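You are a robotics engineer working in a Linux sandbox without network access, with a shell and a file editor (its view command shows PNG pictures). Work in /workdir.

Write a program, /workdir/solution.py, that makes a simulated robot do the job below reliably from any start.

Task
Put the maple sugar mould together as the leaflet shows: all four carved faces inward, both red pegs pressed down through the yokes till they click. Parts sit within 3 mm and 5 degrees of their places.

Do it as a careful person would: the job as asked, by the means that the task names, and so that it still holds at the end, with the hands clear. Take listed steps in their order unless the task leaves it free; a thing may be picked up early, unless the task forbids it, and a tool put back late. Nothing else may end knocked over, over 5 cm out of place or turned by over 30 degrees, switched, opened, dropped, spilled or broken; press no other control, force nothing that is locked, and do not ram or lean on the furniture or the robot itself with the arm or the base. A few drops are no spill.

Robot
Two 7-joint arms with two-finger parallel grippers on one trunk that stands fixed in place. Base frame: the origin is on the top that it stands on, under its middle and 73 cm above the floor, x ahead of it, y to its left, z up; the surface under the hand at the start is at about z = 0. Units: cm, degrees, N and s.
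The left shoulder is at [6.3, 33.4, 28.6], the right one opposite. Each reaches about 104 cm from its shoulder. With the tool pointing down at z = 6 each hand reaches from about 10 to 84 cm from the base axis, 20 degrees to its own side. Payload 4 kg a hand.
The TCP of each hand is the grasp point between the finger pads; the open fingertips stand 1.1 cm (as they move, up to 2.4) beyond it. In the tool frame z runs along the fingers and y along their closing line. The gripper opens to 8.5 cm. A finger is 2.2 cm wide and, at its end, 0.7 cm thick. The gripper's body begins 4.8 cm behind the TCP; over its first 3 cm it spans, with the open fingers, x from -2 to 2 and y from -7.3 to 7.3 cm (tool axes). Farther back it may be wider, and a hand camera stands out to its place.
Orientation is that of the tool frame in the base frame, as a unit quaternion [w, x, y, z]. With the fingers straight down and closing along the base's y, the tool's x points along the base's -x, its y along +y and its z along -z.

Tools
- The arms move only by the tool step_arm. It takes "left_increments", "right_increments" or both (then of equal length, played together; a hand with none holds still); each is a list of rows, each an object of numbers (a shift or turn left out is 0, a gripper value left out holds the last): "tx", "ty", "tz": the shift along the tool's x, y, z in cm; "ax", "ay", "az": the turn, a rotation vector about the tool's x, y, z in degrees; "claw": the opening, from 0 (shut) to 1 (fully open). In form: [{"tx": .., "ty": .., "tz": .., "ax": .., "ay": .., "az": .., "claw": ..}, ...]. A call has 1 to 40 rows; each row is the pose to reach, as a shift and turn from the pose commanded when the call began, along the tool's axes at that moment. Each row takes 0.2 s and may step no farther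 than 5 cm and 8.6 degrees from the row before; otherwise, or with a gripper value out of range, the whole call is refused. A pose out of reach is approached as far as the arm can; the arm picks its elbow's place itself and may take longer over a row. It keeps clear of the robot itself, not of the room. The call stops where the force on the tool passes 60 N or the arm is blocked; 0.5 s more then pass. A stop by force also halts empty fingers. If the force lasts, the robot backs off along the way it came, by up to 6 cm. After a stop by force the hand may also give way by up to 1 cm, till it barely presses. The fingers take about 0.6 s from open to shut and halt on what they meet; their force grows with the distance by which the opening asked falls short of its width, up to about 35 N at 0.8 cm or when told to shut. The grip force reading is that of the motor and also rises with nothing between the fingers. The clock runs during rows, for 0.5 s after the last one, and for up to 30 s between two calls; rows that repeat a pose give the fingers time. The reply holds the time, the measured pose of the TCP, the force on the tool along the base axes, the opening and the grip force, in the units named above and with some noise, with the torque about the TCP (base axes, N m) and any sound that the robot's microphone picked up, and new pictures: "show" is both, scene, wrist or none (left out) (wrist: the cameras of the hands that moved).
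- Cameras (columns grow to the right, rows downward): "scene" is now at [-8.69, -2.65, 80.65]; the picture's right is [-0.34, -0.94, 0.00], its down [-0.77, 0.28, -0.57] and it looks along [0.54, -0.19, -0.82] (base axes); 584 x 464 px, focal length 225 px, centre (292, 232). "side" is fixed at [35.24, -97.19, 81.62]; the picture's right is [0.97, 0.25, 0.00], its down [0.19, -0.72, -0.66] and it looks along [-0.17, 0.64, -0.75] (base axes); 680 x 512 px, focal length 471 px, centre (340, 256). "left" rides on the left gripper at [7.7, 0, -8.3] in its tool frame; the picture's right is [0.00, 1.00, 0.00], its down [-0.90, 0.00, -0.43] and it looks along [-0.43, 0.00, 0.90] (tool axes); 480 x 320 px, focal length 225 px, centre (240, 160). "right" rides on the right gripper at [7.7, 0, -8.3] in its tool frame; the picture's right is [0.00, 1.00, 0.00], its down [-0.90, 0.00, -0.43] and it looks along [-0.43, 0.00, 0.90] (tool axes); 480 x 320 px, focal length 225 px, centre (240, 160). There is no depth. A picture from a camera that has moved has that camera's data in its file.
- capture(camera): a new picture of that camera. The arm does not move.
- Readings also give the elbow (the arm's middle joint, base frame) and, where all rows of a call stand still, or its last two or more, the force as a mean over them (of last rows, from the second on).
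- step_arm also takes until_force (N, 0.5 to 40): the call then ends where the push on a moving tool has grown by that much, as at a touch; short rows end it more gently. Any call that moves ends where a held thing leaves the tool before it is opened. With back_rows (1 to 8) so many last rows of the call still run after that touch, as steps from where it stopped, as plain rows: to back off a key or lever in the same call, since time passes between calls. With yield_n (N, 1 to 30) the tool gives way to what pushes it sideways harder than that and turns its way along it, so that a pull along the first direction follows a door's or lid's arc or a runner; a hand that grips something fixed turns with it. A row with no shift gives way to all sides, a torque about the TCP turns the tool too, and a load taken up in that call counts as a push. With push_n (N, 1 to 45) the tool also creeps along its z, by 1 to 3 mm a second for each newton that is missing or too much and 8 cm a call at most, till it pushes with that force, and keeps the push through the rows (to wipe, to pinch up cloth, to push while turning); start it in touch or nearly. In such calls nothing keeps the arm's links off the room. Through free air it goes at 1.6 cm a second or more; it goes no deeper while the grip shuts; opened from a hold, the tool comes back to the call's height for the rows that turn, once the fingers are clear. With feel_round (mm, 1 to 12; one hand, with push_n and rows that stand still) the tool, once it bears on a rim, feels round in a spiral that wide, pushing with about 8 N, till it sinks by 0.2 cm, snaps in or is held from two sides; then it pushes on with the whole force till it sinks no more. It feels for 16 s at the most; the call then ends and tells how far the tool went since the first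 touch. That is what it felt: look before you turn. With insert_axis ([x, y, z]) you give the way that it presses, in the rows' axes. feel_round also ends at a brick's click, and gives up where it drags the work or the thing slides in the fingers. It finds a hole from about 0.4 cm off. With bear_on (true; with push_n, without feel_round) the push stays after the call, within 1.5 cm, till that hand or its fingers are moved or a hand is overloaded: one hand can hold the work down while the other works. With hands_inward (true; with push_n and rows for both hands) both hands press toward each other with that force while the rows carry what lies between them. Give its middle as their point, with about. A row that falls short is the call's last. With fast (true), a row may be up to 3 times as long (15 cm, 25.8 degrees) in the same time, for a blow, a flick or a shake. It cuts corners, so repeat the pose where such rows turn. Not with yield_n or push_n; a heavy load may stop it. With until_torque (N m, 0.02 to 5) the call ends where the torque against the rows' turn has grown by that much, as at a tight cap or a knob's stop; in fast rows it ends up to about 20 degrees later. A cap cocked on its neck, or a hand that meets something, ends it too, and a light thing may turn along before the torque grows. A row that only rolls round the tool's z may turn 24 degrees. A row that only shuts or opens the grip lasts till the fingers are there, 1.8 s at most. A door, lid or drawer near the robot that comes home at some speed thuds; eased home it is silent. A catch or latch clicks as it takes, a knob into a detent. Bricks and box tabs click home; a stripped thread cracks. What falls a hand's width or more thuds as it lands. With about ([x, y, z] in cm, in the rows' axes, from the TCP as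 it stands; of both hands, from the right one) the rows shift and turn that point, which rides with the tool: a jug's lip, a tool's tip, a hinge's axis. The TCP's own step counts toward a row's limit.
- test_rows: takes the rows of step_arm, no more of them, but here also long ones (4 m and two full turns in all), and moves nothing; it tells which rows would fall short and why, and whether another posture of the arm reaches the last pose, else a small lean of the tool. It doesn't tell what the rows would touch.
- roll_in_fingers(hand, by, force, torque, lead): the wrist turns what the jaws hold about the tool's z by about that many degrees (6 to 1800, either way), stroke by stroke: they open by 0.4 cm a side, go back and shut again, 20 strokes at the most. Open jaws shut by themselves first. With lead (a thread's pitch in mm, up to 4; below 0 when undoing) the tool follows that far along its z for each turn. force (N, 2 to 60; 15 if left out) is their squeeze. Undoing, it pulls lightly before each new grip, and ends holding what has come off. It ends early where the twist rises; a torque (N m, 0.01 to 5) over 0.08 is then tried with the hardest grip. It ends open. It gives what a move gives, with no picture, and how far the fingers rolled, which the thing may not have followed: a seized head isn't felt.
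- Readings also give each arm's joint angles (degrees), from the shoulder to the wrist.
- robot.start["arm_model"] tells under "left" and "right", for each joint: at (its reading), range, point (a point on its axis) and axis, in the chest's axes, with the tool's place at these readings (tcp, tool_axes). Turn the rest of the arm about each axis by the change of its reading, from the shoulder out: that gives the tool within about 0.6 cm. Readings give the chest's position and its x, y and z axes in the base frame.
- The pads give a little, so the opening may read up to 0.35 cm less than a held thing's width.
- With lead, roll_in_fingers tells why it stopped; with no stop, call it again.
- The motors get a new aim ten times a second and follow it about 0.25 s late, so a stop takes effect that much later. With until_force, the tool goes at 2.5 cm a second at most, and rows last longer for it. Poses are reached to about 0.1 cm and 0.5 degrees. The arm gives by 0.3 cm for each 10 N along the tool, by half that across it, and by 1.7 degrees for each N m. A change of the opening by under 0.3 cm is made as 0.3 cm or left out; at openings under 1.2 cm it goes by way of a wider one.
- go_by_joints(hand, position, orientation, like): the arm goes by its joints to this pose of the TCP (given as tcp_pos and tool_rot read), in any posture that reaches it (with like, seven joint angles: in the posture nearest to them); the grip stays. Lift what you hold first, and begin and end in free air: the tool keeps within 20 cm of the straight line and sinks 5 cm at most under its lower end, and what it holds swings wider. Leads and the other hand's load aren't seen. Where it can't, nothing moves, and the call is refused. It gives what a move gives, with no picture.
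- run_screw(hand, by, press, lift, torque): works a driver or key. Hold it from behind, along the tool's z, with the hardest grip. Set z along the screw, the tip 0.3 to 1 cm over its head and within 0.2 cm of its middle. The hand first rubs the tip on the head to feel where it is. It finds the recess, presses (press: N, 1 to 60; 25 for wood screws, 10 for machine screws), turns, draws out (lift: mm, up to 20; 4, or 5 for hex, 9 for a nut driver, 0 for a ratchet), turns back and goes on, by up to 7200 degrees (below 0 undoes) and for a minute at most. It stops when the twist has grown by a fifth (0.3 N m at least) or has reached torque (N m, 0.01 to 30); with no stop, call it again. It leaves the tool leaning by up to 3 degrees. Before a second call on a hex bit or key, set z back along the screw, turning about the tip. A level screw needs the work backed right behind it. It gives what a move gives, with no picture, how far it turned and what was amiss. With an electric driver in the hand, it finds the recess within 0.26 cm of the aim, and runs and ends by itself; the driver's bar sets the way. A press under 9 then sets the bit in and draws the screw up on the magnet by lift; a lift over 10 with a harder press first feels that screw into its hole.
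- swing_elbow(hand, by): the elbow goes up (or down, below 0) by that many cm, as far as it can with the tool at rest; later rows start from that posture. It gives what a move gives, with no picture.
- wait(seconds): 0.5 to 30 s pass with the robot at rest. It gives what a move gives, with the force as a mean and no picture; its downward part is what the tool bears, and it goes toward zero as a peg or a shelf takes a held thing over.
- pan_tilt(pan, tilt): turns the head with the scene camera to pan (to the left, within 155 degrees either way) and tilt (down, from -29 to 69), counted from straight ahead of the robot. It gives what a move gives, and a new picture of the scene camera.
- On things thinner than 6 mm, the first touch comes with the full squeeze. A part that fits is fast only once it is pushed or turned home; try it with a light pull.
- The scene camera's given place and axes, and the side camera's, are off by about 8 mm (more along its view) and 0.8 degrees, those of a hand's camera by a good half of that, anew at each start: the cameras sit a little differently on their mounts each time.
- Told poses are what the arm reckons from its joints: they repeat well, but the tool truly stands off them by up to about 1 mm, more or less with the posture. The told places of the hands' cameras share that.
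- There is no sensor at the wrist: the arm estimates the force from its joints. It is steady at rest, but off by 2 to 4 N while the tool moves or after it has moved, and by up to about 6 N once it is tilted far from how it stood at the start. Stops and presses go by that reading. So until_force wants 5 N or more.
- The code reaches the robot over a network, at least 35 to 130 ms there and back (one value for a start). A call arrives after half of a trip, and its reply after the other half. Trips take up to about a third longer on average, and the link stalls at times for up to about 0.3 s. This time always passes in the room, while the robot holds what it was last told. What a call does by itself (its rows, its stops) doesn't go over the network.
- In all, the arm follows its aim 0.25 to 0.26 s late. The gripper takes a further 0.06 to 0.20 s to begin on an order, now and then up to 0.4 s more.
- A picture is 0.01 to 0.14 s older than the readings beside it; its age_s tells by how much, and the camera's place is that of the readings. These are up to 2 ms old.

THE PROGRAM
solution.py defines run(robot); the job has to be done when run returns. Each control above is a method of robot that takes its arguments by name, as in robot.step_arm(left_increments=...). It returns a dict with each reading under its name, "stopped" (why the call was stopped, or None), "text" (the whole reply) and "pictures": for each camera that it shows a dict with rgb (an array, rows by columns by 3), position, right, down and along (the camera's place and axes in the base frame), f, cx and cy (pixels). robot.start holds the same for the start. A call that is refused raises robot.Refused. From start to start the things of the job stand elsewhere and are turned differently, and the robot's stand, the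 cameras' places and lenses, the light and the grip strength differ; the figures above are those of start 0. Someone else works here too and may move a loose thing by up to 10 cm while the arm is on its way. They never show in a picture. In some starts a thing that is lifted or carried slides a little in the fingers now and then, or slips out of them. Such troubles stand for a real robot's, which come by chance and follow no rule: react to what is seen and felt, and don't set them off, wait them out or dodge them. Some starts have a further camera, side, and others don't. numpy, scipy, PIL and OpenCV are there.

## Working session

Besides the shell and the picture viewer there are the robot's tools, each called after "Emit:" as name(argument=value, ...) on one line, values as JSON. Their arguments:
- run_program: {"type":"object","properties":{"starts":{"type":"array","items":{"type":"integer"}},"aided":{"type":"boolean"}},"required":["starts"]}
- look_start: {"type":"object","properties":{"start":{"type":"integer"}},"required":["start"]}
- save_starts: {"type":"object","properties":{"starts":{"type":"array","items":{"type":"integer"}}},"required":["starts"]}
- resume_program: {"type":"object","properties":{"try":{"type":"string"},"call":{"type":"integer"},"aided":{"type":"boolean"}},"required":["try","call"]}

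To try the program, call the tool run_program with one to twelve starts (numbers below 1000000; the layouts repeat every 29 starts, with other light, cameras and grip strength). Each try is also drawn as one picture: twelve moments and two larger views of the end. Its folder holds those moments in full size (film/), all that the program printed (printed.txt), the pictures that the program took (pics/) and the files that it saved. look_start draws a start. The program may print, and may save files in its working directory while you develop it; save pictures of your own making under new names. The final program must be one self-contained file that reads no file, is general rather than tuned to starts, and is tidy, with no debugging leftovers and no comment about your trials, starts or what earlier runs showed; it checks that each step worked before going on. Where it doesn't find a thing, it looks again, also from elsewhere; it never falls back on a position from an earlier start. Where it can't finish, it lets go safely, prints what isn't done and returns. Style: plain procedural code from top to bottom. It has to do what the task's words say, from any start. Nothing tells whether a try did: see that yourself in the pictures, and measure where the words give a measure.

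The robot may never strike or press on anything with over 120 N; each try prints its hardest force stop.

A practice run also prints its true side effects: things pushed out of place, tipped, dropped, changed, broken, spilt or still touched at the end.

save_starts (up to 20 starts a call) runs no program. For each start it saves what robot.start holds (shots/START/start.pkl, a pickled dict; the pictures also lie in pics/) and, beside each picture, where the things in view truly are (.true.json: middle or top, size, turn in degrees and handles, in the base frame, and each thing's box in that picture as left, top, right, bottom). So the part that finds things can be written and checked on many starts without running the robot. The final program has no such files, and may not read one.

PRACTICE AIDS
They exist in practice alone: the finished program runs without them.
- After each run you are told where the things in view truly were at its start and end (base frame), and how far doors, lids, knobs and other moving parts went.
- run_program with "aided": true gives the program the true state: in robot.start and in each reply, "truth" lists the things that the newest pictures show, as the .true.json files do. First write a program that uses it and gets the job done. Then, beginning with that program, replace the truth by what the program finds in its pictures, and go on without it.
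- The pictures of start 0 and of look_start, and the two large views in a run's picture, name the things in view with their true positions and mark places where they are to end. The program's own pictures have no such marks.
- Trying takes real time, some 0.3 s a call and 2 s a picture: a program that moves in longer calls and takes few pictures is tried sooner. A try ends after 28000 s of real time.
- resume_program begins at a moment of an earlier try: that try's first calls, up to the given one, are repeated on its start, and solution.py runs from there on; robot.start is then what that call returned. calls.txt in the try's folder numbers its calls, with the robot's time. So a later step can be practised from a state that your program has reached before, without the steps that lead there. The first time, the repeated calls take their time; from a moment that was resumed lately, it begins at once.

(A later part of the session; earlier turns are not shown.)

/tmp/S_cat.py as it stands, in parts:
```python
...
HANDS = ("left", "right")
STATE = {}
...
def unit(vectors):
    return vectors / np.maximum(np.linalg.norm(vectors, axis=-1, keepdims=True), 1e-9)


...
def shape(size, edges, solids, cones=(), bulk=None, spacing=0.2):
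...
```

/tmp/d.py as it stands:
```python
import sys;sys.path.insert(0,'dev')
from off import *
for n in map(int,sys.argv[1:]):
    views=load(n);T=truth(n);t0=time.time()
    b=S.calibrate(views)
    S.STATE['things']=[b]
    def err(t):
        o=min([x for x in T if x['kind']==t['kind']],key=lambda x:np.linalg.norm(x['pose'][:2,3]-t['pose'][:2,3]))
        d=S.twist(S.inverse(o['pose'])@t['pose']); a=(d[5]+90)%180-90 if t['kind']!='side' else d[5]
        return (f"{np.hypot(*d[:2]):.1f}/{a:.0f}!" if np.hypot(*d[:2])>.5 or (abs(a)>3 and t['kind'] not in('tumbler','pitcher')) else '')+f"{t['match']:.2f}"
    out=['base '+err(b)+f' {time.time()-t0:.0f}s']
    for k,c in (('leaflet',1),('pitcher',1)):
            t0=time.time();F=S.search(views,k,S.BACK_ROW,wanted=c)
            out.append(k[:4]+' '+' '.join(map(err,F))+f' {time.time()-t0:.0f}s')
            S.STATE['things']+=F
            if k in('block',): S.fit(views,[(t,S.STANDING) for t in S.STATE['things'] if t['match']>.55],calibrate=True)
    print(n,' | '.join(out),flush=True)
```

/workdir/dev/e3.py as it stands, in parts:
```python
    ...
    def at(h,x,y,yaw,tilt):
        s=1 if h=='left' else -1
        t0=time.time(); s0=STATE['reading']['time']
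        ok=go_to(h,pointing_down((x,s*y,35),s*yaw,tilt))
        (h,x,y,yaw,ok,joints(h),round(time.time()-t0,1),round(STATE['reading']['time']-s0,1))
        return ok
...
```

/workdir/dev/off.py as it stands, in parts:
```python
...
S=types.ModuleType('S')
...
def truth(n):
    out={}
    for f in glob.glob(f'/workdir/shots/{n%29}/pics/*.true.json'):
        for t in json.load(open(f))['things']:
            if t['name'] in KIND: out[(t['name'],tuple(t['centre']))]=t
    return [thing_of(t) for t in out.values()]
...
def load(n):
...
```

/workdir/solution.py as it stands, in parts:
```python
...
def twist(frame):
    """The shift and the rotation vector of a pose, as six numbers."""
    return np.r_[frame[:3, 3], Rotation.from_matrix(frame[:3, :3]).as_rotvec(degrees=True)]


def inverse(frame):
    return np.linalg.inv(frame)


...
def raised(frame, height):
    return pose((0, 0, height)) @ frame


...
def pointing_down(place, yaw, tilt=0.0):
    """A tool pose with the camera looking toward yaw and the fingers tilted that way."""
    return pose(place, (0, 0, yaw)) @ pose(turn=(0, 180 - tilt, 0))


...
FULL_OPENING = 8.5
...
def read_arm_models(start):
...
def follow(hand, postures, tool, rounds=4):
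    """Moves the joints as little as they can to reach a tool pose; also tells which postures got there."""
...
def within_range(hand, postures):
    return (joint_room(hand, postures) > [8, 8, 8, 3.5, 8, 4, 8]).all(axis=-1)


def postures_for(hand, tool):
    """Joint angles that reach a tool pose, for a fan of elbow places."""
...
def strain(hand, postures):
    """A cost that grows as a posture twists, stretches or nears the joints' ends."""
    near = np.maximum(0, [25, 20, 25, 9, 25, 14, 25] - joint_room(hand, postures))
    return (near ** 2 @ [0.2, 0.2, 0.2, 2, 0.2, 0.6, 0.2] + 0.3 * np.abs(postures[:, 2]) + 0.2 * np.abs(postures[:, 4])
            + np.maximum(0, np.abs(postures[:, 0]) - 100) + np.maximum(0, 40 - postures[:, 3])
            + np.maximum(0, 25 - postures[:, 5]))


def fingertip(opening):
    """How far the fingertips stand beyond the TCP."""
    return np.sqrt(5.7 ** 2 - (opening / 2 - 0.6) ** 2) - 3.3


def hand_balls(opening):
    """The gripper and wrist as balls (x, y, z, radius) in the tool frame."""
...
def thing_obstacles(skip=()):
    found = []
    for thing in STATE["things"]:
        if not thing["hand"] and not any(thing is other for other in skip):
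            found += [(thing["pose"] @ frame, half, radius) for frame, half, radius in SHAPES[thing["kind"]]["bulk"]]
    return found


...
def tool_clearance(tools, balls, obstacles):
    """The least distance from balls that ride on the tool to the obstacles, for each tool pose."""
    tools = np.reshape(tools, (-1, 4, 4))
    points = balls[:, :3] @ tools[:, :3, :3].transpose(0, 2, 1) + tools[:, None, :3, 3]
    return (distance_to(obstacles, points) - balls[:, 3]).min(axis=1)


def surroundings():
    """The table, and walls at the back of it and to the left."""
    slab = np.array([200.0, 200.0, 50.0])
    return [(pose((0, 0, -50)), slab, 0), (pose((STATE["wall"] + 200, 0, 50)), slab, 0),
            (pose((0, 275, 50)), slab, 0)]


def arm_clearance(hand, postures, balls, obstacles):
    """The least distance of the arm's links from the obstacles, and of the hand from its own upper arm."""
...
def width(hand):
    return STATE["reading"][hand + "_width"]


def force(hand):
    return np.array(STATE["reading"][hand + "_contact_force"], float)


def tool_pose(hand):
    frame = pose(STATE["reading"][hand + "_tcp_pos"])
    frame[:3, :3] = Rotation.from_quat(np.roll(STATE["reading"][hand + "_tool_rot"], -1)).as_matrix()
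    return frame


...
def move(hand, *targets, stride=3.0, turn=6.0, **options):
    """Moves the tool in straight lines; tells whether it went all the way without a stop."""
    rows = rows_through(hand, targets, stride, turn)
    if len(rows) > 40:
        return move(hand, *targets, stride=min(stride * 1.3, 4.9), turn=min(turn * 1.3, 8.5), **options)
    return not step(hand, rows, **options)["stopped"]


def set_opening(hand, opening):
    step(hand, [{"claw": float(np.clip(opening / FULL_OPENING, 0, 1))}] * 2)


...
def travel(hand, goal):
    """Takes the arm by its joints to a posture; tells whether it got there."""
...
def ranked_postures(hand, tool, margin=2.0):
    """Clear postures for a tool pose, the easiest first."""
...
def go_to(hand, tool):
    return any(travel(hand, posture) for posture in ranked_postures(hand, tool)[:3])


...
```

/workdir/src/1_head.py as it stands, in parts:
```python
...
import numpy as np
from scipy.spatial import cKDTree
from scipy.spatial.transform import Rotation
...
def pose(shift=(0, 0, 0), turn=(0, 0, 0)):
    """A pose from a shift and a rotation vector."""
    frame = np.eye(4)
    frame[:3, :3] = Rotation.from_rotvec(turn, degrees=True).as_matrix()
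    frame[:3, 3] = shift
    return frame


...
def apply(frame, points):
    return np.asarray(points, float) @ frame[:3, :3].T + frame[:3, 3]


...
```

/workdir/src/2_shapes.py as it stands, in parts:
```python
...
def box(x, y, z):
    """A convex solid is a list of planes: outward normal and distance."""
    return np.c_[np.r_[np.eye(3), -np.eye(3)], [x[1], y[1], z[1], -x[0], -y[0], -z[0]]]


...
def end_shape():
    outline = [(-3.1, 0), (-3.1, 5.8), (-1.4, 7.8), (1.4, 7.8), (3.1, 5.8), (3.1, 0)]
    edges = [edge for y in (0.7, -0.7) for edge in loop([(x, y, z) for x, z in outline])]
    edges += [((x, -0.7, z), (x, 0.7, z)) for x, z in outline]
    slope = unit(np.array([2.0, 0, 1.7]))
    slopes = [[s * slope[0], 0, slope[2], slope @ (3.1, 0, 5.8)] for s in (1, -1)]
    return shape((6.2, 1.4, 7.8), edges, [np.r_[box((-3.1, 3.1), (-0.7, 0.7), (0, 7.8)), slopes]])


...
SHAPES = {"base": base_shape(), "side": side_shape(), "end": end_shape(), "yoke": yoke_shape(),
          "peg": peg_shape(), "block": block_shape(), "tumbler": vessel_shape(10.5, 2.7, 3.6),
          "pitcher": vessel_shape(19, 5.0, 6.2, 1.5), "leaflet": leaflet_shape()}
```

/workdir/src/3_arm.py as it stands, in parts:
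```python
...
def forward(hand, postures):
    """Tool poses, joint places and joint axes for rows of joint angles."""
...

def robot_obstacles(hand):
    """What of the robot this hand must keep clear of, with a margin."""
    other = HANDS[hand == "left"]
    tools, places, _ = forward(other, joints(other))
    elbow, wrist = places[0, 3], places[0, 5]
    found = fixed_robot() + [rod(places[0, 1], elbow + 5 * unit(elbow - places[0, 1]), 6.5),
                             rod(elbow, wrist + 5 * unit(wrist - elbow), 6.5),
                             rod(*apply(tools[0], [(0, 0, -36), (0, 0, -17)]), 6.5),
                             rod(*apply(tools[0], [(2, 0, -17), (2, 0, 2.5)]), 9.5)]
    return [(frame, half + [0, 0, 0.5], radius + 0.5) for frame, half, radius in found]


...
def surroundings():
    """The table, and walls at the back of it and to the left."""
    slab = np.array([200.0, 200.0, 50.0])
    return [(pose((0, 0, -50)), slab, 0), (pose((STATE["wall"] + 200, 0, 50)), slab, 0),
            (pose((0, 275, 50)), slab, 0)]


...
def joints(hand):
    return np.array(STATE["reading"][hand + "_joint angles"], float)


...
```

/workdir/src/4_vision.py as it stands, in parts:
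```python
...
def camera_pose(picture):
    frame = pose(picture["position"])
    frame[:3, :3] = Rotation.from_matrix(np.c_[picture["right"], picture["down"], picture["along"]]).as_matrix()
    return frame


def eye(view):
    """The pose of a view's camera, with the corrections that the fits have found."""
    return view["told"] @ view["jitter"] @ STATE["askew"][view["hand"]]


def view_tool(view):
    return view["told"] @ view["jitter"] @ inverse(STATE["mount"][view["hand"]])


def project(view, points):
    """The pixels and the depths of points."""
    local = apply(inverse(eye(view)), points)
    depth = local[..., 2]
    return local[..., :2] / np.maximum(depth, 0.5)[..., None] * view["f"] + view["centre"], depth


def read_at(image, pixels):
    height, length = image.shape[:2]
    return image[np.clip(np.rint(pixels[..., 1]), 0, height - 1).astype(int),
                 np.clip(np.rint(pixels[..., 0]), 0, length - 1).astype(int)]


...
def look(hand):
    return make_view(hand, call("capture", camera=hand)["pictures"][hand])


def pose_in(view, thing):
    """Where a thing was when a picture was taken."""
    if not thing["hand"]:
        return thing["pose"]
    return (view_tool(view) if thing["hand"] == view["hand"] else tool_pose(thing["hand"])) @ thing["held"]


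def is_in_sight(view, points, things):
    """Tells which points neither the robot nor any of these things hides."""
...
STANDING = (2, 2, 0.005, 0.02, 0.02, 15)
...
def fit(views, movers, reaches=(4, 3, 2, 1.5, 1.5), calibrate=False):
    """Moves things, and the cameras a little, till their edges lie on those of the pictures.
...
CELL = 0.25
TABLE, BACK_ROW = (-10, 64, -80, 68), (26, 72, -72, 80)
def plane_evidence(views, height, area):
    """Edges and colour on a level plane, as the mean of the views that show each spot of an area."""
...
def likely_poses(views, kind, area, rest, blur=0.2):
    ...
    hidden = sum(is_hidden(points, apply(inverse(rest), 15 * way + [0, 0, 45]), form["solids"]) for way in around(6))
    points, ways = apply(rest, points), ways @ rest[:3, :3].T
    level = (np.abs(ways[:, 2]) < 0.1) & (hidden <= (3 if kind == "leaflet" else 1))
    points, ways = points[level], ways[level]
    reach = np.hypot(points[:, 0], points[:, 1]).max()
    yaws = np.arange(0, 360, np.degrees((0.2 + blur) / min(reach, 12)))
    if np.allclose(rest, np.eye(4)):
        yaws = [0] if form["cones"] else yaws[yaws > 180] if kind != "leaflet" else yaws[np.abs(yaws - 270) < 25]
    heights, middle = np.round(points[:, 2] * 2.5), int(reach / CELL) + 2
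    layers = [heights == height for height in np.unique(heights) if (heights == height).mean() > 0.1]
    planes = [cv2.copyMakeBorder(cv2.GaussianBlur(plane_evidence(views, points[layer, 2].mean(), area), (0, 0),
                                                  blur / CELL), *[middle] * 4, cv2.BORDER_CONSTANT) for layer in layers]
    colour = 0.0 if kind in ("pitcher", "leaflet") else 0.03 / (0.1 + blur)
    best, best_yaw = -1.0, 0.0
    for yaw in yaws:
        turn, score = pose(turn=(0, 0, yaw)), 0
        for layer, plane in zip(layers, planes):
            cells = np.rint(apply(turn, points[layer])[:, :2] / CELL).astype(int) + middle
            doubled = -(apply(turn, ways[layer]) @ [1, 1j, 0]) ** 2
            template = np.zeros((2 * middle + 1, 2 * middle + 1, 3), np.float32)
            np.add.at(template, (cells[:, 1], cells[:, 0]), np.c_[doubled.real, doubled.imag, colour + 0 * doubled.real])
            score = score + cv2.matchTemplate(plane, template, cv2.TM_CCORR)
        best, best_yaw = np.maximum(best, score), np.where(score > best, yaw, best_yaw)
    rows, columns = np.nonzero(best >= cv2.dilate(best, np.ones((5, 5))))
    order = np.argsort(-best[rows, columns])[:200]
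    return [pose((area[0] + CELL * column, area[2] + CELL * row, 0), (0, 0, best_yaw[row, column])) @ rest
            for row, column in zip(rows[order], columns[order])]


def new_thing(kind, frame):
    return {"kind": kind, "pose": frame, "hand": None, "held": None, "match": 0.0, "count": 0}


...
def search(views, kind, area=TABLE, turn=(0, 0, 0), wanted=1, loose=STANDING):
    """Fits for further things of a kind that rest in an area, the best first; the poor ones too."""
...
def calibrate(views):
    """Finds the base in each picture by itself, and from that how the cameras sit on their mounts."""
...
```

```bash
cd /workdir && python3 - <<'E'
s=open('src/4_vision.py').read()
a=s.index("    heights, middle = np.round(");b=s.index("    rows, columns = np.nonzero(best")
s=s[:a]+'''    heights = np.round(points[:, 2] * 2.5)
    layers = [heights == height for height in np.unique(heights) if (heights == height).mean() > 0.1]
    planes = [cv2.GaussianBlur(plane_evidence(views, points[layer, 2].mean(), area), (0, 0), blur / CELL)
              for layer in layers]
    length, breadth = planes[0].shape[:2]
    size = [fft.next_fast_len(side + int(reach / CELL)) for side in (length, breadth)]
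    spectra = [fft.fft2(plane[..., 0] + 1j * plane[..., 1], size) for plane in planes]
    best, best_yaw = -1.0, 0.0
    for yaw in yaws:
        turn, product = pose(turn=(0, 0, yaw)), 0
        for layer, spectrum in zip(layers, spectra):
            cells, template = np.rint(apply(turn, points[layer]) / CELL).astype(int), np.zeros(size, np.complex64)
            np.add.at(template, (cells[:, 1], cells[:, 0]), -(apply(turn, ways[layer]) @ [1, 1j, 0]) ** 2)
            product = product + spectrum * fft.fft2(template).conj()
        score = fft.ifft2(product).real[:length, :breadth] / len(points)
        best, best_yaw = np.maximum(best, score), np.where(score > best, yaw, best_yaw)
    if kind not in ("pitcher", "leaflet"):
        best += planes[-1][..., 2] * 0.03 / (0.1 + blur)
'''+s[b:]
open('src/4_vision.py','w').write(s)
E
sed -i 's/^from scipy.spatial import cKDTree/from scipy import fft\nfrom scipy.spatial import cKDTree/' src/1_head.py
sed -i "s/for k,c in (.*/for k,c in (('side',2),('block',1),('tumbler',3),('end',2),('yoke',2),('leaflet',1),('pitcher',1)):/; s/S.search(views,k,S.BACK_ROW,wanted=c)/S.search(views,k,S.BACK_ROW if k in('leaflet','pitcher','tumbler') else S.TABLE,wanted=c)/" /tmp/d.py
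export OMP_NUM_THREADS=1; time (python3 /tmp/d.py 25 1 16 17 4 & python3 /tmp/d.py 2 9 5 8 27; wait)
```

```text
2 base 0.98 2s | side 0.94 0.93 3s | bloc 0.90 1s | tumb 0.82 0.77 0.78 1s | end 0.89 0.87 2s | yoke 0.93 0.91 1s | leaf 0.8/-1!0.70 5s | pitc 0.39 1s
25 base 0.98 3s | side 0.94 0.89 3s | bloc 0.90 1s | tumb 0.87 0.86 0.78 1s | end 0.96 0.88 2s | yoke 0.95 0.93 1s | leaf 0.82 5s | pitc 0.44 1s
9 base 0.90 2s | side 0.84 0.82 3s | bloc 0.82 1s | tumb 0.62 0.68 0.53 1s | end 0.81 0.70 2s | yoke 0.76 0.71 1s | leaf 0.65 5s | pitc 0.20 1s
1 base 0.97 3s | side 0.85 0.84 3s | bloc 0.87 1s | tumb 0.72 0.74 0.64 1s | end 0.80 0.80 2s | yoke 0.89 0.82 1s | leaf 0.66 5s | pitc 0.31 1s
5 base 0.94 3s | side 0.85 0.83 3s | bloc 0.87 1s | tumb 0.82 0.78 0.76 1s | end 0.87 0.86 2s | yoke 0.93 0.86 1s | leaf 0.69 4s | pitc 0.41 1s
16 base 0.96 3s | side 0.90 0.85 3s | bloc 0.81 1s | tumb 0.81 0.78 0.77 1s | end 0.90 0.89 2s | yoke 0.91 0.90 1s | leaf 0.70 5s | pitc 0.36 1s
8 base 0.98 2s | side 0.89 0.87 3s | bloc 0.92 1s | tumb 0.81 0.82 0.76 1s | end 0.88 0.88 2s | yoke 0.91 0.90 1s | leaf 0.77 5s | pitc 0.55 1s
17 base 0.96 3s | side 0.87 0.77 2s | bloc 0.88 1s | tumb 0.83 0.80 0.75 1s | end 0.89 0.87 2s | yoke 0.91 0.85 1s | leaf 0.64 5s | pitc 0.34 1s
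27 base 0.92 3s | side 0.84 0.83 3s | bloc 0.76 1s | tumb 0.75 0.65 0.58 1s | end 0.80 0.75 2s | yoke 0.82 0.83 1s | leaf 0.73 5s | pitc 0.39 1s
4 base 0.98 3s | side 0.93 0.91 3s | bloc 0.94 1s | tumb 0.78 0.76 0.77 1s | end 0.91 0.89 2s | yoke 0.95 0.90 1s | leaf 0.77 5s | pitc 0.43 1s
real	1m29.865s
user	2m51.737s
sys	0m1.678s
```

```bash
cd /workdir && cut -c1-120 runs/006_start4/log.txt | sed -n '1,2p;5,18p;33,56p'; tail -8 runs/006_start4/log.txt | cut -c1-120; head -c 900 runs/006_start4/printed.txt; sed -n '1,6p' runs/006_start4/calls.txt | cut -c1-250
```

```text
wait [ 0.01  0.    0.   -0.25  0.04 -0.11] [  16.8   -6.5   -1.3  113.9    0.    72.4 -128.3]
wait [ 0.01  0.   -0.01 -0.25  0.04 -0.11] [  16.8   -6.5   -1.3  113.9    0.    72.4 -128.3]
ty1 [ 0.01  0.   -0.01 -0.25  0.04 -0.11] [  16.8   -6.5   -1.3  113.9    0.    72.4 -128.3]
ty1 [-0.05  0.08 -0.03 -0.25  0.04 -0.11] [  16.8   -6.3   -1.3  113.8    0.    72.4 -128.2]
ty1 [-0.05  0.07 -0.02 -0.25  0.04 -0.11] [  16.8   -6.3   -1.3  113.8    0.    72.4 -128.2]
ty1 [ 0.04  0.12 -0.03 -0.25  0.04 -0.11] [  16.7   -6.4   -1.2  113.8    0.    72.4 -128. ]
ty1 [ 0.04  0.11 -0.04 -0.25  0.04 -0.11] [  16.7   -6.4   -1.2  113.8    0.    72.4 -128. ]
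ty1 [ 0.01  0.22 -0.01 -0.25  0.04 -0.11] [  16.7   -6.2   -1.2  113.7    0.    72.4 -128. ]
ty1 [ 0.01  0.21 -0.01 -0.25  0.04 -0.11] [  16.7   -6.2   -1.2  113.7    0.    72.4 -128. ]
ty-1 [ 0.01  0.21 -0.01 -0.25  0.04 -0.11] [  16.7   -6.2   -1.2  113.7    0.    72.4 -128. ]
ty-1 [ 0.01  0.21 -0.01 -0.25  0.04 -0.11] [  16.7   -6.2   -1.2  113.7    0.    72.4 -128. ]
ty-1 [ 0.05  0.12 -0.01 -0.25  0.04 -0.11] [  16.7   -6.4   -1.2  113.8    0.    72.4 -128. ]
ty-1 [ 0.05  0.12 -0.01 -0.25  0.04 -0.11] [  16.7   -6.4   -1.2  113.8    0.    72.4 -128. ]
ty-1 [ 0.05  0.12 -0.01 -0.25  0.04 -0.11] [  16.7   -6.4   -1.2  113.8    0.    72.4 -128. ]
ty-1 [-0.08  0.07 -0.01 -0.25  0.04 -0.11] [  16.8   -6.3   -1.3  113.8    0.    72.4 -128.2]
ty-1 [-0.01 -0.04 -0.02 -0.25  0.04 -0.11] [  16.8   -6.5   -1.4  113.9    0.    72.4 -128.3]
az1 [ 0.03 -0.03  0.02 -0.25  0.04 -0.11] [  16.7   -6.5   -1.4  114.     0.    72.4 -128.2]
az1 [-0.    0.03  0.01 -0.16 -0.03  0.37] [  16.8   -6.4   -1.3  113.9    0.    72.4 -127.7]
az1 [ 0.01  0.    0.   -0.16 -0.03  0.37] [  16.8   -6.5   -1.3  113.9    0.    72.4 -127.7]
az1 [ 0.01  0.    0.   -0.16 -0.03  0.37] [  16.8   -6.5   -1.3  113.9    0.    72.4 -127.7]
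az1 [ 0.01  0.    0.   -0.16 -0.03  0.37] [  16.8   -6.5   -1.3  113.9    0.    72.4 -127.7]
az1 [ 0.01  0.    0.   -0.16 -0.03  0.88] [  16.8   -6.5   -1.3  113.9    0.    72.4 -127.2]
az1 [ 0.01  0.    0.   -0.16 -0.03  0.88] [  16.8   -6.5   -1.3  113.9    0.    72.4 -127.2]
az-1 [ 0.01  0.    0.   -0.16 -0.03  0.88] [  16.8   -6.5   -1.3  113.9    0.    72.4 -127.2]
az-1 [ 0.01  0.    0.   -0.16 -0.03  0.88] [  16.8   -6.5   -1.3  113.9    0.    72.4 -127.2]
az-1 [ 0.01  0.    0.01 -0.16 -0.03  0.37] [  16.8   -6.5   -1.3  113.9    0.    72.4 -127.7]
az-1 [ 0.01  0.    0.01 -0.16 -0.03  0.37] [  16.8   -6.5   -1.3  113.9    0.    72.4 -127.7]
az-1 [ 0.01  0.    0.   -0.16 -0.03  0.37] [  16.8   -6.5   -1.3  113.9    0.    72.4 -127.7]
az-1 [ 0.01  0.    0.01 -0.16 -0.03  0.37] [  16.8   -6.5   -1.3  113.9    0.    72.4 -127.7]
az-1 [ 0.01  0.    0.01 -0.25  0.04 -0.11] [  16.7   -6.5   -1.4  113.9    0.    72.4 -128.2]
tz [ 0.01  0.    0.21 -0.25  0.04 -0.11] [  16.7   -6.4   -1.4  114.3    0.    72.  -128.2]
tz [ 0.02 -0.02  0.42 -0.25  0.04 -0.11] [  16.7   -6.3   -1.4  114.6    0.    71.6 -128.2]
tz [ 0.02 -0.02  0.65 -0.25  0.04 -0.11] [  16.7   -6.2   -1.4  114.9    0.    71.2 -128.2]
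tz [-0.    0.01  0.79 -0.25  0.04 -0.11] [  16.7   -6.1   -1.4  115.1    0.    70.9 -128.2]
tz [ 0.01  0.01  1.   -0.25  0.04 -0.11] [  16.6   -6.    -1.5  115.4    0.    70.4 -128.2]
tz [-0.02 -0.01  1.2  -0.25  0.04 -0.11] [  16.6   -5.9   -1.5  115.8    0.    70.  -128.2]
tz [ 0.01 -0.02  1.42 -0.19  0.13 -0.11] [  16.6   -5.8   -1.5  116.1    0.    69.6 -128.2]
tz [ 0.04 -0.02  1.62 -0.19  0.13 -0.11] [  16.6   -5.7   -1.5  116.4    0.    69.2 -128.2]
tz [ 0.01  0.    1.84 -0.25  0.04 -0.11] [  16.6   -5.6   -1.5  116.7    0.    68.7 -128.2]
tz [-0.    0.01  1.97 -0.25  0.04 -0.11] [  16.6   -5.4   -1.5  116.9    0.    68.4 -128.2]
up [-0.    0.01  1.02 -0.25  0.04 -0.11] [  16.5   -6.    -1.6  115.5    0.    70.3 -128.2]
dn [ 0.   -0.01  2.   -0.25  0.04 -0.11] [  16.5   -5.5   -1.7  116.9    0.    68.4 -128.2]
up [ 0.   -0.01  0.94 -0.25  0.04 -0.11] [  16.4   -6.1   -1.7  115.4    0.    70.4 -128.2]
dn [ 0.03 -0.02  2.   -0.25  0.04 -0.11] [  16.4   -5.4   -1.8  116.9    0.    68.4 -128.2]
up [ 0.   -0.03  0.97 -0.25  0.04 -0.11] [  16.3   -6.1   -1.8  115.5    0.    70.4 -128.2]
dn [ 0.01 -0.04  2.02 -0.25  0.04 -0.11] [  16.2   -5.5   -1.9  117.     0.    68.4 -128.2]
up [ 0.02 -0.02  0.95 -0.25  0.04 -0.11] [  16.2   -6.1   -1.9  115.4   -0.1   70.5 -128.2]
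dn [ 0.01 -0.02  1.98 -0.25  0.04 -0.11] [  16.1   -5.5   -2.   116.9    0.    68.4 -128.2]
1 1.4 s step_arm
2 2.5 s step_arm
3 17.9 s go_by_joints
4 20.7 s go_by_joints
5 20.8 s capture
6 23.4 s go_by_joints
```

```bash
cd /workdir && python3 - <<'E'
s=open('src/3_arm.py').read()
s=s.replace('''def robot_obstacles(hand):
    """What of the robot this hand must keep clear of, with a margin."""
    other = HANDS[hand == "left"]
    tools, places, _ = forward(other, joints(other))
''','''def other_hand(hand):
    return HANDS[hand == "left"]


def robot_obstacles(hand, parked=False):
    """What of the robot this hand must keep clear of, with the other arm as it is now or parked."""
    other = other_hand(hand)
    tools, places, _ = forward(other, STATE["park"][other] if parked else joints(other))
''')
s=s.replace('''    """The table, and walls at the back of it and to the left."""
    slab = np.array([200.0, 200.0, 50.0])
    return [(pose((0, 0, -50)), slab, 0), (pose((STATE["wall"] + 200, 0, 50)), slab, 0),
            (pose((0, 275, 50)), slab, 0)]
''','''    """The table, and the bounds that keep the arms off the walls ahead and to the left."""
    slab = np.array([200.0, 200.0, 50.0])
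    return [(pose((0, 0, -50)), slab, 0), (pose((258, 0, 50)), slab, 0), (pose((0, 268, 50)), slab, 0)]
''')
open('src/3_arm.py','w').write(s)
s=open('src/2_shapes.py').read()
s=s.replace('''    return shape((6.2, 1.4, 7.8), edges, [np.r_[box((-3.1, 3.1), (-0.7, 0.7), (0, 7.8)), slopes]])''','''    return shape((6.2, 1.4, 7.8), edges, [np.r_[box((-3.1, 3.1), (-0.7, 0.7), (0, 7.8)), slopes]],
                 bulk=[(pose((0, 0, top / 2)), np.array([x, 0.7, top / 2]), 0)
                       for x, top in ((3.1, 6.1), (2.7, 6.7), (2.2, 7.3), (1.7, 7.8))])''')
open('src/2_shapes.py','w').write(s)
s=open('src/4_vision.py').read()
s=s.replace('''"held": None, "match": 0.0, "count": 0}''','''"held": None, "match": 0.0, "count": 0, "place": None}''')
s+='''

CARVED = {"side": ([(-2.55, 3), (0, 3), (2.55, 3)], [(-3.8, 4.2), (-1.28, 4.4), (1.28, 4.4), (3.8, 4.2)]),
          "end": ([(-1, 4.1), (0, 3), (1, 4.1)], [(-2.5, 4.1), (-2, 2.2), (2, 2.2), (2.5, 4.1)])}


def carving_votes(views, thing):
    """How much darker the carving's spots are than the wood beside them, on the thing's -y face and on its +y face."""
    dark, plain = CARVED[thing["kind"]]
    votes = []
    for sign in (-1, 1):
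        face = np.insert(dark + plain, 1, sign * SHAPES[thing["kind"]]["size"][1] / 2, axis=1)
        total, weights = 0.0, 0.02
        for view in views:
            points = apply(pose_in(view, thing), face)
            facing = sign * pose_in(view, thing)[:3, 1] @ unit(eye(view)[:3, 3] - points[1])
            if facing > 0.15 and is_in_sight(view, points, STATE["things"]).all():
                red = np.log(read_at(view["image"], project(view, points)[0])[:, 0] + 5)
                total, weights = total + facing ** 2 * (red[3:].mean() - red[:3].mean()), weights + facing ** 2
        votes.append(total / weights)
    return votes
'''
open('src/4_vision.py','w').write(s)
E
cat > /tmp/h.py <<'E'
import sys;sys.path.insert(0,'dev')
from off import *
for n in map(int,sys.argv[1:]):
    views=load(n);T=truth(n);S.STATE['things']=T
    wood=[t for t in T if t['kind'] in('base','side','end','yoke','block')]
    S.fit(views,[(t,(.05,.05,.005,.02,.02,.5)) for t in wood],(12,12,8,8,6,6,4,4,2,2),True)
    print(n,[(t['kind'],np.round(S.carving_votes(views,t),2).tolist()) for t in T if t['kind'] in S.CARVED])
E
export OMP_NUM_THREADS=1; python3 /tmp/h.py 25 1 16 17 4 & python3 /tmp/h.py 2 9 5 8 27; wait
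```

```text
2 [('side', [0.74, 0.28]), ('end', [0.73, -0.03]), ('side', [0.91, 0.16]), ('end', [0.36, -0.08])]
9 [('side', [0.93, 0.23]), ('end', [0.58, -0.07]), ('side', [0.99, 0.03]), ('end', [0.25, -0.05])]
5 [('side', [0.0, 0.21]), ('end', [0.76, -0.03]), ('side', [0.0, 0.06]), ('end', [0.79, -0.04])]
8 [('side', [0.96, 0.18]), ('end', [0.72, -0.04]), ('side', [1.34, 0.1]), ('end', [0.79, -0.03])]
27 [('side', [0.0, 0.17]), ('end', [0.0, -0.01]), ('side', [0.76, 0.09]), ('end', [0.0, -0.05])]
25 [('side', [0.0, 0.13]), ('end', [0.75, -0.01]), ('side', [0.53, 0.08]), ('end', [0.67, -0.1])]
1 [('side', [0.7, 0.16]), ('end', [0.0, -0.06]), ('side', [0.6, 0.0]), ('end', [0.8, -0.09])]
16 [('side', [0.0, 0.22]), ('end', [0.0, -0.05]), ('side', [0.0, 0.13]), ('end', [0.74, -0.07])]
17 [('side', [1.0, 0.15]), ('end', [0.65, -0.02]), ('side', [1.08, 0.0]), ('end', [0.82, -0.07])]
4 [('side', [1.04, 0.16]), ('end', [0.0, -0.03]), ('side', [1.03, 0.0]), ('end', [0.79, -0.04])]
```

```bash
cd /workdir && python3 - <<'E'
s=open('src/4_vision.py').read()
s=s.replace('''([(-2.55, 3), (0, 3), (2.55, 3)], [(-3.8, 4.2), (-1.28, 4.4), (1.28, 4.4), (3.8, 4.2)])''','''([(-2.55, 3.4), (0, 3.4), (2.55, 3.4)], [(-3.8, 3.6), (-1.28, 3.6), (1.28, 3.6), (3.8, 3.6)])''')
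open('src/4_vision.py','w').write(s)
E
cat > src/5_task.py <<'E'


# ---------------------------------------------------------------- looking round

SURVEY = [(36, 10, 0, 15), (16, 10, 20, 0), (26, 20, 90, 0), (30, 10, 180, -5), (34, 48, 180, -5), (22, 8, -90, -5),
          (26, 50, -90, -12), (34, 42, -15, 12)]
HIGH = 35
NEEDED = {"side": 2, "block": 1, "end": 2, "yoke": 2}
BYSTANDERS = {"tumbler": 3, "pitcher": 1, "leaflet": 1}


def of_kind(*kinds):
    return [thing for thing in STATE["things"] if thing["kind"] in kinds]


def high_pose(hand, x, y, yaw, tilt):
    """A pose high above the table, given for the left hand and mirrored for the right one."""
    mirror = 1 if hand == "left" else -1
    return pointing_down((x, mirror * y, HIGH), mirror * yaw, tilt)


def park(hand):
    return np.abs(joints(hand) - STATE["park"][hand]).max() < 3 or travel(hand, STATE["park"][hand])


def get_ready(robot):
    STATE.update(robot=robot, reading=robot.start, things=[], askew={hand: np.eye(4) for hand in HANDS},
                 mount={}, park={})
    read_arm_models(robot.start)
    for hand in HANDS:
        STATE["mount"][hand] = inverse(tool_pose(hand)) @ camera_pose(robot.start["pictures"][hand])
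        postures = postures_for(hand, high_pose(hand, 30, 50, -15, 0))
        STATE["park"][hand] = postures[strain(hand, postures).argmin()]
        move(hand, raised(tool_pose(hand), max(0, HIGH - tool_pose(hand)[2, 3])))


def survey():
    """Pictures of the whole table from both hands."""
    views = []
    park("right")
    for hand in HANDS:
        mounts = []
        for place in SURVEY:
            if go_to(hand, high_pose(hand, *place)):
                views.append(look(hand))
                mounts.append(twist(inverse(tool_pose(hand)) @ views[-1]["told"]))
        if mounts:
            STATE["mount"][hand] = pose(*np.mean(mounts, axis=0).reshape(2, 3))
        park(hand)
    return views


def look_at(hand, point, yaws, distance, slant=15):
    """A picture of a point from that far off, looking toward the easiest of these yaws, or None."""
    options = []
    for yaw, tilt in itertools.product(yaws, (slant - 25, slant - 10, slant - 40)):
        tool = pointing_down((0, 0, 0), yaw + 180, -tilt)
        camera = tool @ STATE["mount"][hand]
        tool[:3, 3] = point - distance * camera[:3, 2] - camera[:3, 3]
        postures = ranked_postures(hand, tool, 3.0)[:1]
        options += [(strain(hand, postures)[0] + abs(tilt - slant + 25) + 0.1 * np.abs(posture - joints(hand)).sum(),
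                     posture) for posture in postures]
    for _, posture in sorted(options, key=lambda option: option[0])[:3]:
        if park(other_hand(hand)) and travel(hand, posture):
            return look(hand)
    return None


def nearer_hand(thing):
    return HANDS[int(thing["pose"][1, 3] < 0)]


def turn_carving_to_minus_y(thing, views):
    """Turns a thing's pose end for end if need be, so that its carved face looks along its -y."""
    for sign in (1, -1, 0):
        votes = carving_votes(views, thing)
        if max(votes) > 0.3 or not sign:
            break
        way = sign * thing["pose"][:3, 1]
        yaws = np.degrees(np.arctan2(way[1], way[0])) + np.array([0, -30, 30])
        middle = apply(thing["pose"], (0, 0, 3.5))
        view = look_at(nearer_hand(thing), middle, yaws, 36, 35) \
            or look_at(other_hand(nearer_hand(thing)), middle, yaws, 36, 35)
        views = views + [view] * (view is not None)
    if votes[1] > votes[0]:
        thing["pose"] = thing["pose"] @ pose(turn=(0, 0, 180))


def find_everything():
    """Finds the parts and what stands round them; tells whether all parts were found."""
    views = survey()
    base = calibrate(views)
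    if base is None:
        return False
    STATE["things"].append(base)
    for kind, count in NEEDED.items():
        STATE["things"] += [thing for thing in search(views, kind, wanted=count) if thing["match"] > 0.5]
        fit(views, [(thing, STANDING) for thing in STATE["things"]], calibrate=True)
    for kind, count in BYSTANDERS.items():
        STATE["things"] += search(views, kind, BACK_ROW, wanted=count)
    for block in of_kind("block"):
        STATE["things"] += [new_thing("peg", block["pose"] @ pose((x, 0, 0.6))) for x in (-2.5, 2.5)]
    for hand in HANDS:
        for yaw in (0, 120, 240):
            view = look_at(hand, base["pose"][:3, 3], yaw + np.array([-30, 0, 30]), 29, 20)
            views += [view] * (view is not None)
    fit(views, [(thing, STANDING) for thing in of_kind("base", *NEEDED)], calibrate=True)
    for thing in of_kind("side", "end"):
        turn_carving_to_minus_y(thing, views)
    return all(len(of_kind(kind)) == count for kind, count in NEEDED.items())


# ---------------------------------------------------------------- planning a move

# Where the pads may take each part: a point, the part's axis along which the fingers close, and a cost.
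HOLDS = {"side": [((0, 0, 4.6), 1, 0), ((2.6, 0, 4.6), 1, 25), ((-2.6, 0, 4.6), 1, 25)],
         "end": [((0, 0, 5.7), 1, 0)],
         "yoke": [((4.3, 0, 2.8), 1, 0), ((-4.3, 0, 2.8), 1, 0), ((5.45, 0, 1.5), 1, 10), ((-5.45, 0, 1.5), 1, 10)],
         "peg": [((0, 0, 8.6), 1, 0)]}
# Where the parts belong, in the base's own frame.
PLACES = {"side": [pose((0, 3.4, 1.4)), pose((0, -3.4, 1.4), (0, 0, 180))],
          "end": [pose((5, 0, 2.2), (0, 0, -90)), pose((-5, 0, 2.2), (0, 0, 90))],
          "yoke": [pose((x, 0, 6), (0, 0, 90)) for x in (7.5, -7.5)],
          "peg": [pose((x, 0, 1.3)) for x in (7.5, -7.5)]}
# How high above its place a part first meets the others.
ENTRY = {"side": 0.8, "end": 5.8, "yoke": 2.0, "peg": 7.7}
CARRY = 12.5


def grips(kind):
    """Ways to hold a part, the plainest first: the tool's pose in the part's frame, the part's width, and a cost."""
    found = []
    for (point, axis, cost), angle, flip in itertools.product(HOLDS[kind], np.arange(-45, 46, 15), (0, 180)):
        thickness = SHAPES[kind]["size"][axis]
        tool = pose(point, (0, angle, 0)) @ pointing_down((0, 0, fingertip(thickness) - 0.7), flip)
        if tool_clearance(tool, hand_balls(thickness + 1), SHAPES[kind]["bulk"])[0] > 0.3:
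            found.append({"tool": tool, "width": thickness, "cost": cost + abs(angle) * 1.5 + 15 * (angle != 0)})
    return sorted(found, key=lambda grip: grip["cost"])


def access(hand, tool, balls, near, rise, margin):
    """What it costs to come straight down to a tool pose, and the posture to come down from."""
    far = robot_obstacles(hand, parked=True) + surroundings()[1:]
    line = [raised(tool, rise * share) for share in np.linspace(0, 1, 9) ** 2]
    room = tool_clearance(line, balls, near + surroundings()[:1]).min()
    if room < margin or tool_clearance(line, balls, far).min() < 0.5:
        return np.inf, None
    postures, costs = postures_for(hand, tool), 0
    for tool in (line[0], line[5], line[7], line[8]):
        if not len(postures):
            return np.inf, None
        postures, fine = follow(hand, postures, tool, 5)
        fine &= within_range(hand, postures) & (arm_clearance(hand, postures, balls, near + far) > 1)
        postures, costs = postures[fine], np.maximum(costs, strain(hand, postures))[fine]
    if not len(postures):
        return np.inf, None
    return costs.min() + 40 * max(0, margin + 0.7 - room), postures[costs.argmin()]


def twins(kind, frame, spins=12):
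    """The poses in which a part looks the same."""
    count = {"yoke": 2, "peg": spins}.get(kind, 1)
    return [frame @ pose(turn=(0, 0, 360 * k / count)) for k in range(count)]


def pick_access(hand, thing, grip):
    """The cheapest way to take a thing by a grip: cost, posture above it, and the thing's pose as it is gripped."""
    options = []
    for frame in twins(thing["kind"], thing["pose"]):
        cost, posture = access(hand, frame @ grip["tool"], hand_balls(grip["width"] + 1.6), thing_obstacles([thing]),
                               CARRY, 0.3)
        options.append((cost, posture, frame))
    return min(options, key=lambda option: option[0])


def place_access(hand, thing, grip, frames):
    """The cheapest way to set a thing down at one of these poses: cost, posture above it, and that pose."""
    options = [access(hand, frame @ grip["tool"], hand_balls(grip["width"] + 0.7), thing_obstacles([thing]),
                      CARRY - frame[2, 3] * (thing["kind"] != "peg") - 2 * (thing["kind"] == "peg"), 0.03) + (frame,)
               for frame in frames]
    return min(options, key=lambda option: option[0])


def free_places(kind):
    base, = of_kind("base")
    taken = [thing["place"] for thing in of_kind(kind) if thing["place"] is not None]
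    return [frame for place in PLACES[kind] if all(np.linalg.norm(place[:3, 3] - other[:3, 3]) > 1 for other in taken)
            for frame in twins(kind, base["pose"] @ place, 4)]


def best_move(thing, frames):
    """The easiest hand and grip to take a thing straight to one of these poses, or None."""
    best = None
    for grip, hand in itertools.product(grips(thing["kind"]), HANDS):
        if best and best["cost"] < grip["cost"] + 10:
            break
        place_cost, _, goal = place_access(hand, thing, grip, frames)
        if place_cost < np.inf:
            pick_cost, posture, frame = pick_access(hand, thing, grip)
            cost = grip["cost"] + place_cost + pick_cost
            if cost < (best["cost"] if best else np.inf):
                best = {"thing": thing, "hand": hand, "grip": grip, "cost": cost, "posture": posture, "from": frame,
                        "to": goal}
    return best


# ---------------------------------------------------------------- taking a part

SEATED = (0.06, 0.06, 0.02, 0.3, 0.3, 0.4)
FIRM, SLID = (0.06, 0.04, 0.06, 0.1, 0.2, 0.2), (1, 0.04, 1, 0.1, 10, 0.2)


def refit(view, thing):
    """Brings a standing thing's pose up to date; tells whether it is still about where it was."""
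    before = thing["pose"]
    fit([view], [(thing, (0.3, 0.3, 0.005, 0.02, 0.02, 2))], (5, 4, 3, 2, 1.5))
    if thing["match"] < 0.45:
        thing["pose"] = before
    return thing["match"] >= 0.45


def true_tool(view, wanted):
    """The pose to ask for so that the tool comes to the wanted one, going by what a fit made of this view."""
    return tool_pose(view["hand"]) @ inverse(view_tool(view)) @ wanted


def pick(plan):
    thing, hand, grip = plan["thing"], plan["hand"], plan["grip"]
    thing["pose"] = plan["from"]
    set_opening(hand, FULL_OPENING)
    if not (park(other_hand(hand)) and travel(hand, plan["posture"])):
        return False
    view = look(hand)
    if not refit(view, thing):
        return False
    set_opening(hand, grip["width"] + 1.6)
    move(hand, true_tool(view, raised(thing["pose"] @ grip["tool"], 4)), stride=2)
    view = look(hand)
    if not refit(view, thing):
        return False
    if not move(hand, true_tool(view, thing["pose"] @ grip["tool"]), stride=1, until_force=10):
        return False
    view = look(hand)
    refit(view, thing)
    set_opening(hand, 0)
    off = twist(inverse(view_tool(view)) @ thing["pose"] @ grip["tool"])
    thing["gripped"] = pose(off[:3] * [1, 0, 1], off[3:] * [0, 1, 0]) @ inverse(grip["tool"])
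    thing["hand"], thing["held"], thing["width"] = hand, thing["gripped"], grip["width"]
    note("picked", off, width(hand))
    start = tool_pose(hand)
    move(hand, raised(start, 3), stride=0.6)
    move(hand, raised(start, CARRY), stride=1.5)
    return is_held(thing)


def is_held(thing):
    return width(thing["hand"]) > thing["width"] - 0.6


# ---------------------------------------------------------------- putting a part in its place

def mould():
    return [thing for thing in STATE["things"] if thing["kind"] == "base" or thing["place"] is not None]


def fit_mould(view, held=()):
    """Fits the base with the parts that sit in it, and what the hand holds, to one picture."""
    base, *parts = mould()
    for thing in held:
        thing["held"] = thing["gripped"]
    fit([view], [(base, (0.3, 0.3, 0.005, 0.02, 0.02, 1))] + [(thing, FIRM) for thing in held], (5, 4, 3, 2, 1.5))
    for part in parts:
        part["pose"] = base["pose"] @ part["place"]
    fit([view], [(base, (0.1, 0.1, 0.005, 0.02, 0.02, 0.3))] + [(part, SEATED) for part in parts], (3, 2, 1.5))
    for part in parts:
        part["place"] = inverse(base["pose"]) @ part["pose"]


def seat_for(kind, place):
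    """Where a part has to enter, going by how the parts that take it stand."""
    base, *parts = mould()
    seat = base["pose"] @ place
    takers = [part for part in parts if part["kind"] == {"peg": "yoke"}.get(kind, "side") and kind != "side"]
    if kind == "peg":
        hole = min((apply(part["pose"], (0, 0, 3)) for part in takers), key=lambda top: np.linalg.norm(top - seat[:3, 3]))
        seat[:2, 3] = hole[:2]
    elif takers:
        slots = [apply(part["pose"], (apply(inverse(part["pose"]), seat[:3, 3])[0].round(0) * 0 + np.sign(
            apply(inverse(part["pose"]), seat[:3, 3])[0]) * abs(place[0, 3]), 0, 6.6)) for part in takers]
        across = apply(inverse(seat), slots)
        seat = seat @ pose((*across.mean(axis=0)[:2], 0), (0, 0, np.degrees(
            np.arctan((across[1, 1] - across[0, 1]) / (across[1, 0] - across[0, 0])))))
    return seat


def settle(hand, target):
    """Goes to a pose by a small detour that moves every joint, as the joints ignore very small steps."""
    tools = forward(hand, [joints(hand), joints(hand) + [0.5, -0.5, 0.5, -0.5, 1.3, -1.3, 1.3]])[0]
    detour = target @ inverse(tools[0]) @ tools[1]
    move(hand, detour, detour, target, target)


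def put_in(thing, goal):
    hand, kind = thing["hand"], thing["kind"]
    base, = of_kind("base")
    place = inverse(base["pose"]) @ goal
    _, posture, _ = place_access(hand, thing, {"tool": inverse(thing["held"]), "width": thing["width"]}, [goal])
    if posture is None or not travel(hand, posture) or not is_held(thing):
        return False
    view = look(hand)
    fit_mould(view, [thing])
    for count in range(6):
        wanted = raised(seat_for(kind, place), ENTRY[kind] + 1.0) @ inverse(thing["held"])
        miss = twist(inverse(view_tool(view) @ thing["held"]) @ wanted @ thing["held"])
        note("miss", miss, "held", twist(thing["held"] @ inverse(thing["gripped"])), [round(t["match"], 2) for t in mould() + [thing]])
        if np.abs(miss[:2]).max() < 0.025 and np.abs(miss[3:]).max() < 0.2 and abs(miss[2]) < 0.3:
            break
        target = true_tool(view, wanted)
        if count == 0:
            move(hand, target, stride=1.5)
        else:
            settle(hand, target)
        view = look(hand)
        fit_mould(view, [thing])
    start = tool_pose(hand)
    depth = -miss[2] + ENTRY[kind] + 1.0
    move(hand, raised(start, -1.6), stride=0.2, until_force=8) and move(hand, raised(start, -depth - 0.1), stride=0.4, until_force=8)
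    left = depth - (start[2, 3] - tool_pose(hand)[2, 3])
    note("down", left, force(hand), STATE["reading"]["stopped"], STATE["reading"].get("sound"))
    look(hand)
    if left > (0.3 if kind != "peg" else 1.0):
        return False
    if kind == "peg":
        move(hand, raised(start, -depth - 1.0), stride=0.1, until_force=35)
        note("pressed", depth - (start[2, 3] - tool_pose(hand)[2, 3]), force(hand), STATE["reading"]["text"][-300:])
    set_opening(hand, thing["width"] + 0.8)
    thing.update(hand=None, place=place, pose=base["pose"] @ place)
    move(hand, raised(tool_pose(hand), 4), stride=1)
    set_opening(hand, FULL_OPENING)
    move(hand, raised(tool_pose(hand), 5))
    fit_mould(look(hand))
    note("placed", twist(inverse(place) @ thing["place"]), thing["match"])
    return True


def run(robot):
    get_ready(robot)
    if not find_everything():
        print("Not done: not all parts were found.")
        return
    for kind in PLACES:
        for _ in range(2):
            plans = [best_move(thing, free_places(kind)) for thing in of_kind(kind) if thing["place"] is None]
            plans = [plan for plan in plans if plan]
            if not plans:
                print("no plan", kind)
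                return
            plan = min(plans, key=lambda plan: plan["cost"])
            note("plan", kind, plan["hand"], plan["cost"], twist(plan["grip"]["tool"]))
            if not pick(plan):
                print("pick failed", kind)
                return
            if not put_in(plan["thing"], plan["to"]):
                print("put failed", kind)
                return
    for hand in HANDS:
        park(hand)
E
cat > dev/devtail.py <<'E'


# ---- dev only
import pickle, time, copy
np.set_printoptions(precision=3, suppress=True, linewidth=200)
LOG, CALLS = [], [0]
def note(*a):
    LOG.append(f"[{CALLS[0]} {STATE['reading']['time']:.0f}s] " + " ".join(f"{x:.3f}" if isinstance(x, float) else str(x).replace("np.float64", "") for x in a))
    open("log.txt", "a").write(LOG[-1] + "\n")
_call, _look, _run = call, look, run
def snapshot():
    return copy.deepcopy({k: v for k, v in STATE.items() if k not in ("robot", "reading")})
def call(control, **k):
    pickle.dump(snapshot(), STATES); STATES.flush()
    try:
        r = _call(control, **k)
    except STATE["robot"].Refused as e:
        CALLS[0] += 1; note("REFUSED", control, str(e)[:150]); raise
    CALLS[0] += 1
    if control == "capture":
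        pickle.dump((CALLS[0], k["camera"], r["pictures"][k["camera"]], {a: b for a, b in STATE["reading"].items() if a not in ("pictures", "truth")}, snapshot()), PICS); PICS.flush()
    else:
        if r["stopped"]: note("STOP", control, r["stopped"][:120])
        for line in r["text"].split("\n"):
            if "sound" in line or "heard" in line: note("SOUND", line[:120])
    return r
def run(robot):
    global PICS, STATES
    PICS, STATES = open("pics.pkl", "wb"), open("states.pkl", "wb")
    t0 = time.process_time()
    _run(robot)
    note("cpu", time.process_time() - t0)
E
cat > dev/build.sh <<'E'
#!/bin/bash
cd /workdir; cat src/*.py dev/devtail.py "$@" > solution.py; python3 -c "import solution"
E
chmod +x dev/build.sh; dev/build.sh
cat > /tmp/i.py <<'E'
import sys;sys.path.insert(0,'dev')
from off import *
def fake(n):
    st=pickle.load(open(f'shots/{n}/start.pkl','rb'))
    class R: start=st
    S.move=lambda *a,**k:True
    S.get_ready(R); S.STATE['things']=truth(n)
    for t in S.STATE['things']: t['place']=None
    S.STATE['things'].sort(key=lambda t:t['kind']!='base')
for n in range(int(sys.argv[1]),29,2):
    fake(n);out=[];t0=time.time();base=S.of_kind('base')[0]
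    for kind in S.PLACES:
        for _ in range(len(S.of_kind(kind))):
            left=[t for t in S.of_kind(kind) if t['place'] is None]
            plans=[p for p in (S.best_move(t,S.free_places(kind)) for t in left) if p]
            if plans:
                p=min(plans,key=lambda p:p['cost']);t,g=p['thing'],p['to'];out.append(f"{kind[0]}{p['hand'][0].upper()}{p['cost']:.0f}/{p['grip']['cost']:.0f}")
            else: t,g=left[0],S.free_places(kind)[0];out.append(kind+'-NONE')
            t['pose']=g;t['place']=S.inverse(base['pose'])@g
    print(n,' '.join(out),f'{time.time()-t0:.0f}s',flush=True)
E
export OMP_NUM_THREADS=1; (python3 /tmp/i.py 0 & python3 /tmp/i.py 1; wait) | sort -n
```

```text
0 sL0/0 sR3/0 eR62/38 eL73/60 yL25/0 yR25/0 pR20/0 peg-NONE 14s
1 sL23/0 sR45/38 eL6/0 eR136/38 yL25/0 yR84/38 pR20/0 pR20/0 22s
2 sR55/38 sL128/108 eL0/0 eR114/82 yL25/0 yL25/0 pL20/0 pR30/0 25s
3 sL0/0 sL3/0 eL42/38 eR132/82 yR31/0 yR67/38 pR38/0 peg-NONE 18s
4 sL1/0 sR39/25 eL0/0 eL0/0 yL25/0 yR25/0 pR20/0 pR20/0 17s
5 sR38/25 sR69/38 eL0/0 eL27/0 yL25/0 yL35/0 pR20/0 pR20/0 15s
6 sL72/38 side-NONE eR0/0 end-NONE yL25/0 yR27/0 pR20/0 pR25/0 21s
7 sL44/38 sR50/38 eL0/0 eL26/0 yL25/0 yR29/0 pR20/0 pR20/0 19s
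8 sR20/0 sL23/0 eL0/0 eR74/38 yL25/0 yL68/38 pR20/0 pR20/0 14s
9 sL5/0 sL34/0 eR27/0 end-NONE yR26/0 yR64/38 pR20/0 peg-NONE 16s
10 sL34/0 sR70/60 eL7/0 eL88/60 yL25/0 yR65/38 pR20/0 pR20/0 22s
11 sR0/0 sL32/25 eL0/0 eR47/38 yR25/0 yL25/0 pR20/0 pR20/0 14s
12 sR19/0 sR29/25 eR71/60 eL74/60 yR27/0 yL38/0 pR20/0 peg-NONE 14s
13 sL0/0 sR60/38 eR0/0 eL62/38 yR30/0 yL99/48 pR20/0 pL22/0 28s
14 sR0/0 sR70/62 eL0/0 eL15/0 yL25/0 yL80/38 pR20/0 pR20/0 23s
15 sR0/0 sL3/0 eR6/0 eR77/60 yL25/0 yL35/10 pR20/0 pR20/0 16s
16 sR136/82 side-NONE eR55/38 end-NONE yR25/0 yR67/38 pR20/0 pR89/0 22s
17 sL0/0 sL93/60 eL0/0 eR0/0 yR25/0 yR25/0 pR20/0 pR21/0 18s
18 sL42/38 side-NONE eL0/0 eR2/0 yL25/0 yR87/38 pR20/0 pR20/0 19s
19 sR19/0 sL66/60 eL0/0 eR41/38 yL25/0 yL33/0 pR20/0 pR20/0 14s
20 sR0/0 sR53/25 eL44/38 eR66/60 yL25/0 yR26/0 pR20/0 pR34/0 15s
21 sL43/38 sR71/60 eL2/0 eR0/0 yL25/0 yR25/0 pR20/0 pR22/0 16s
22 sL2/0 side-NONE eR7/0 eL46/38 yR25/0 yL41/0 pR20/0 pR20/0 22s
23 sL4/0 sR47/38 eL0/0 eL41/0 yL25/0 yR67/38 pR20/0 pR20/0 21s
24 sR0/0 sR20/0 eL0/0 eR44/38 yL25/0 yR32/0 pR20/0 pR24/0 15s
25 sL45/38 side-NONE eR0/0 eL0/0 yL25/0 yoke-NONE pR20/0 pR20/0 27s
26 sL40/38 sL45/38 eR0/0 eR4/0 yR25/0 yoke-NONE pL20/0 peg-NONE 13s
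27 sL0/0 sL34/25 eR64/60 eL142/82 yL25/0 yR146/60 pR106/0 peg-NONE 21s
28 sR34/25 sL72/38 eL15/0 eR32/0 yR25/0 yL81/38 pR20/0 pR20/0 17s
```

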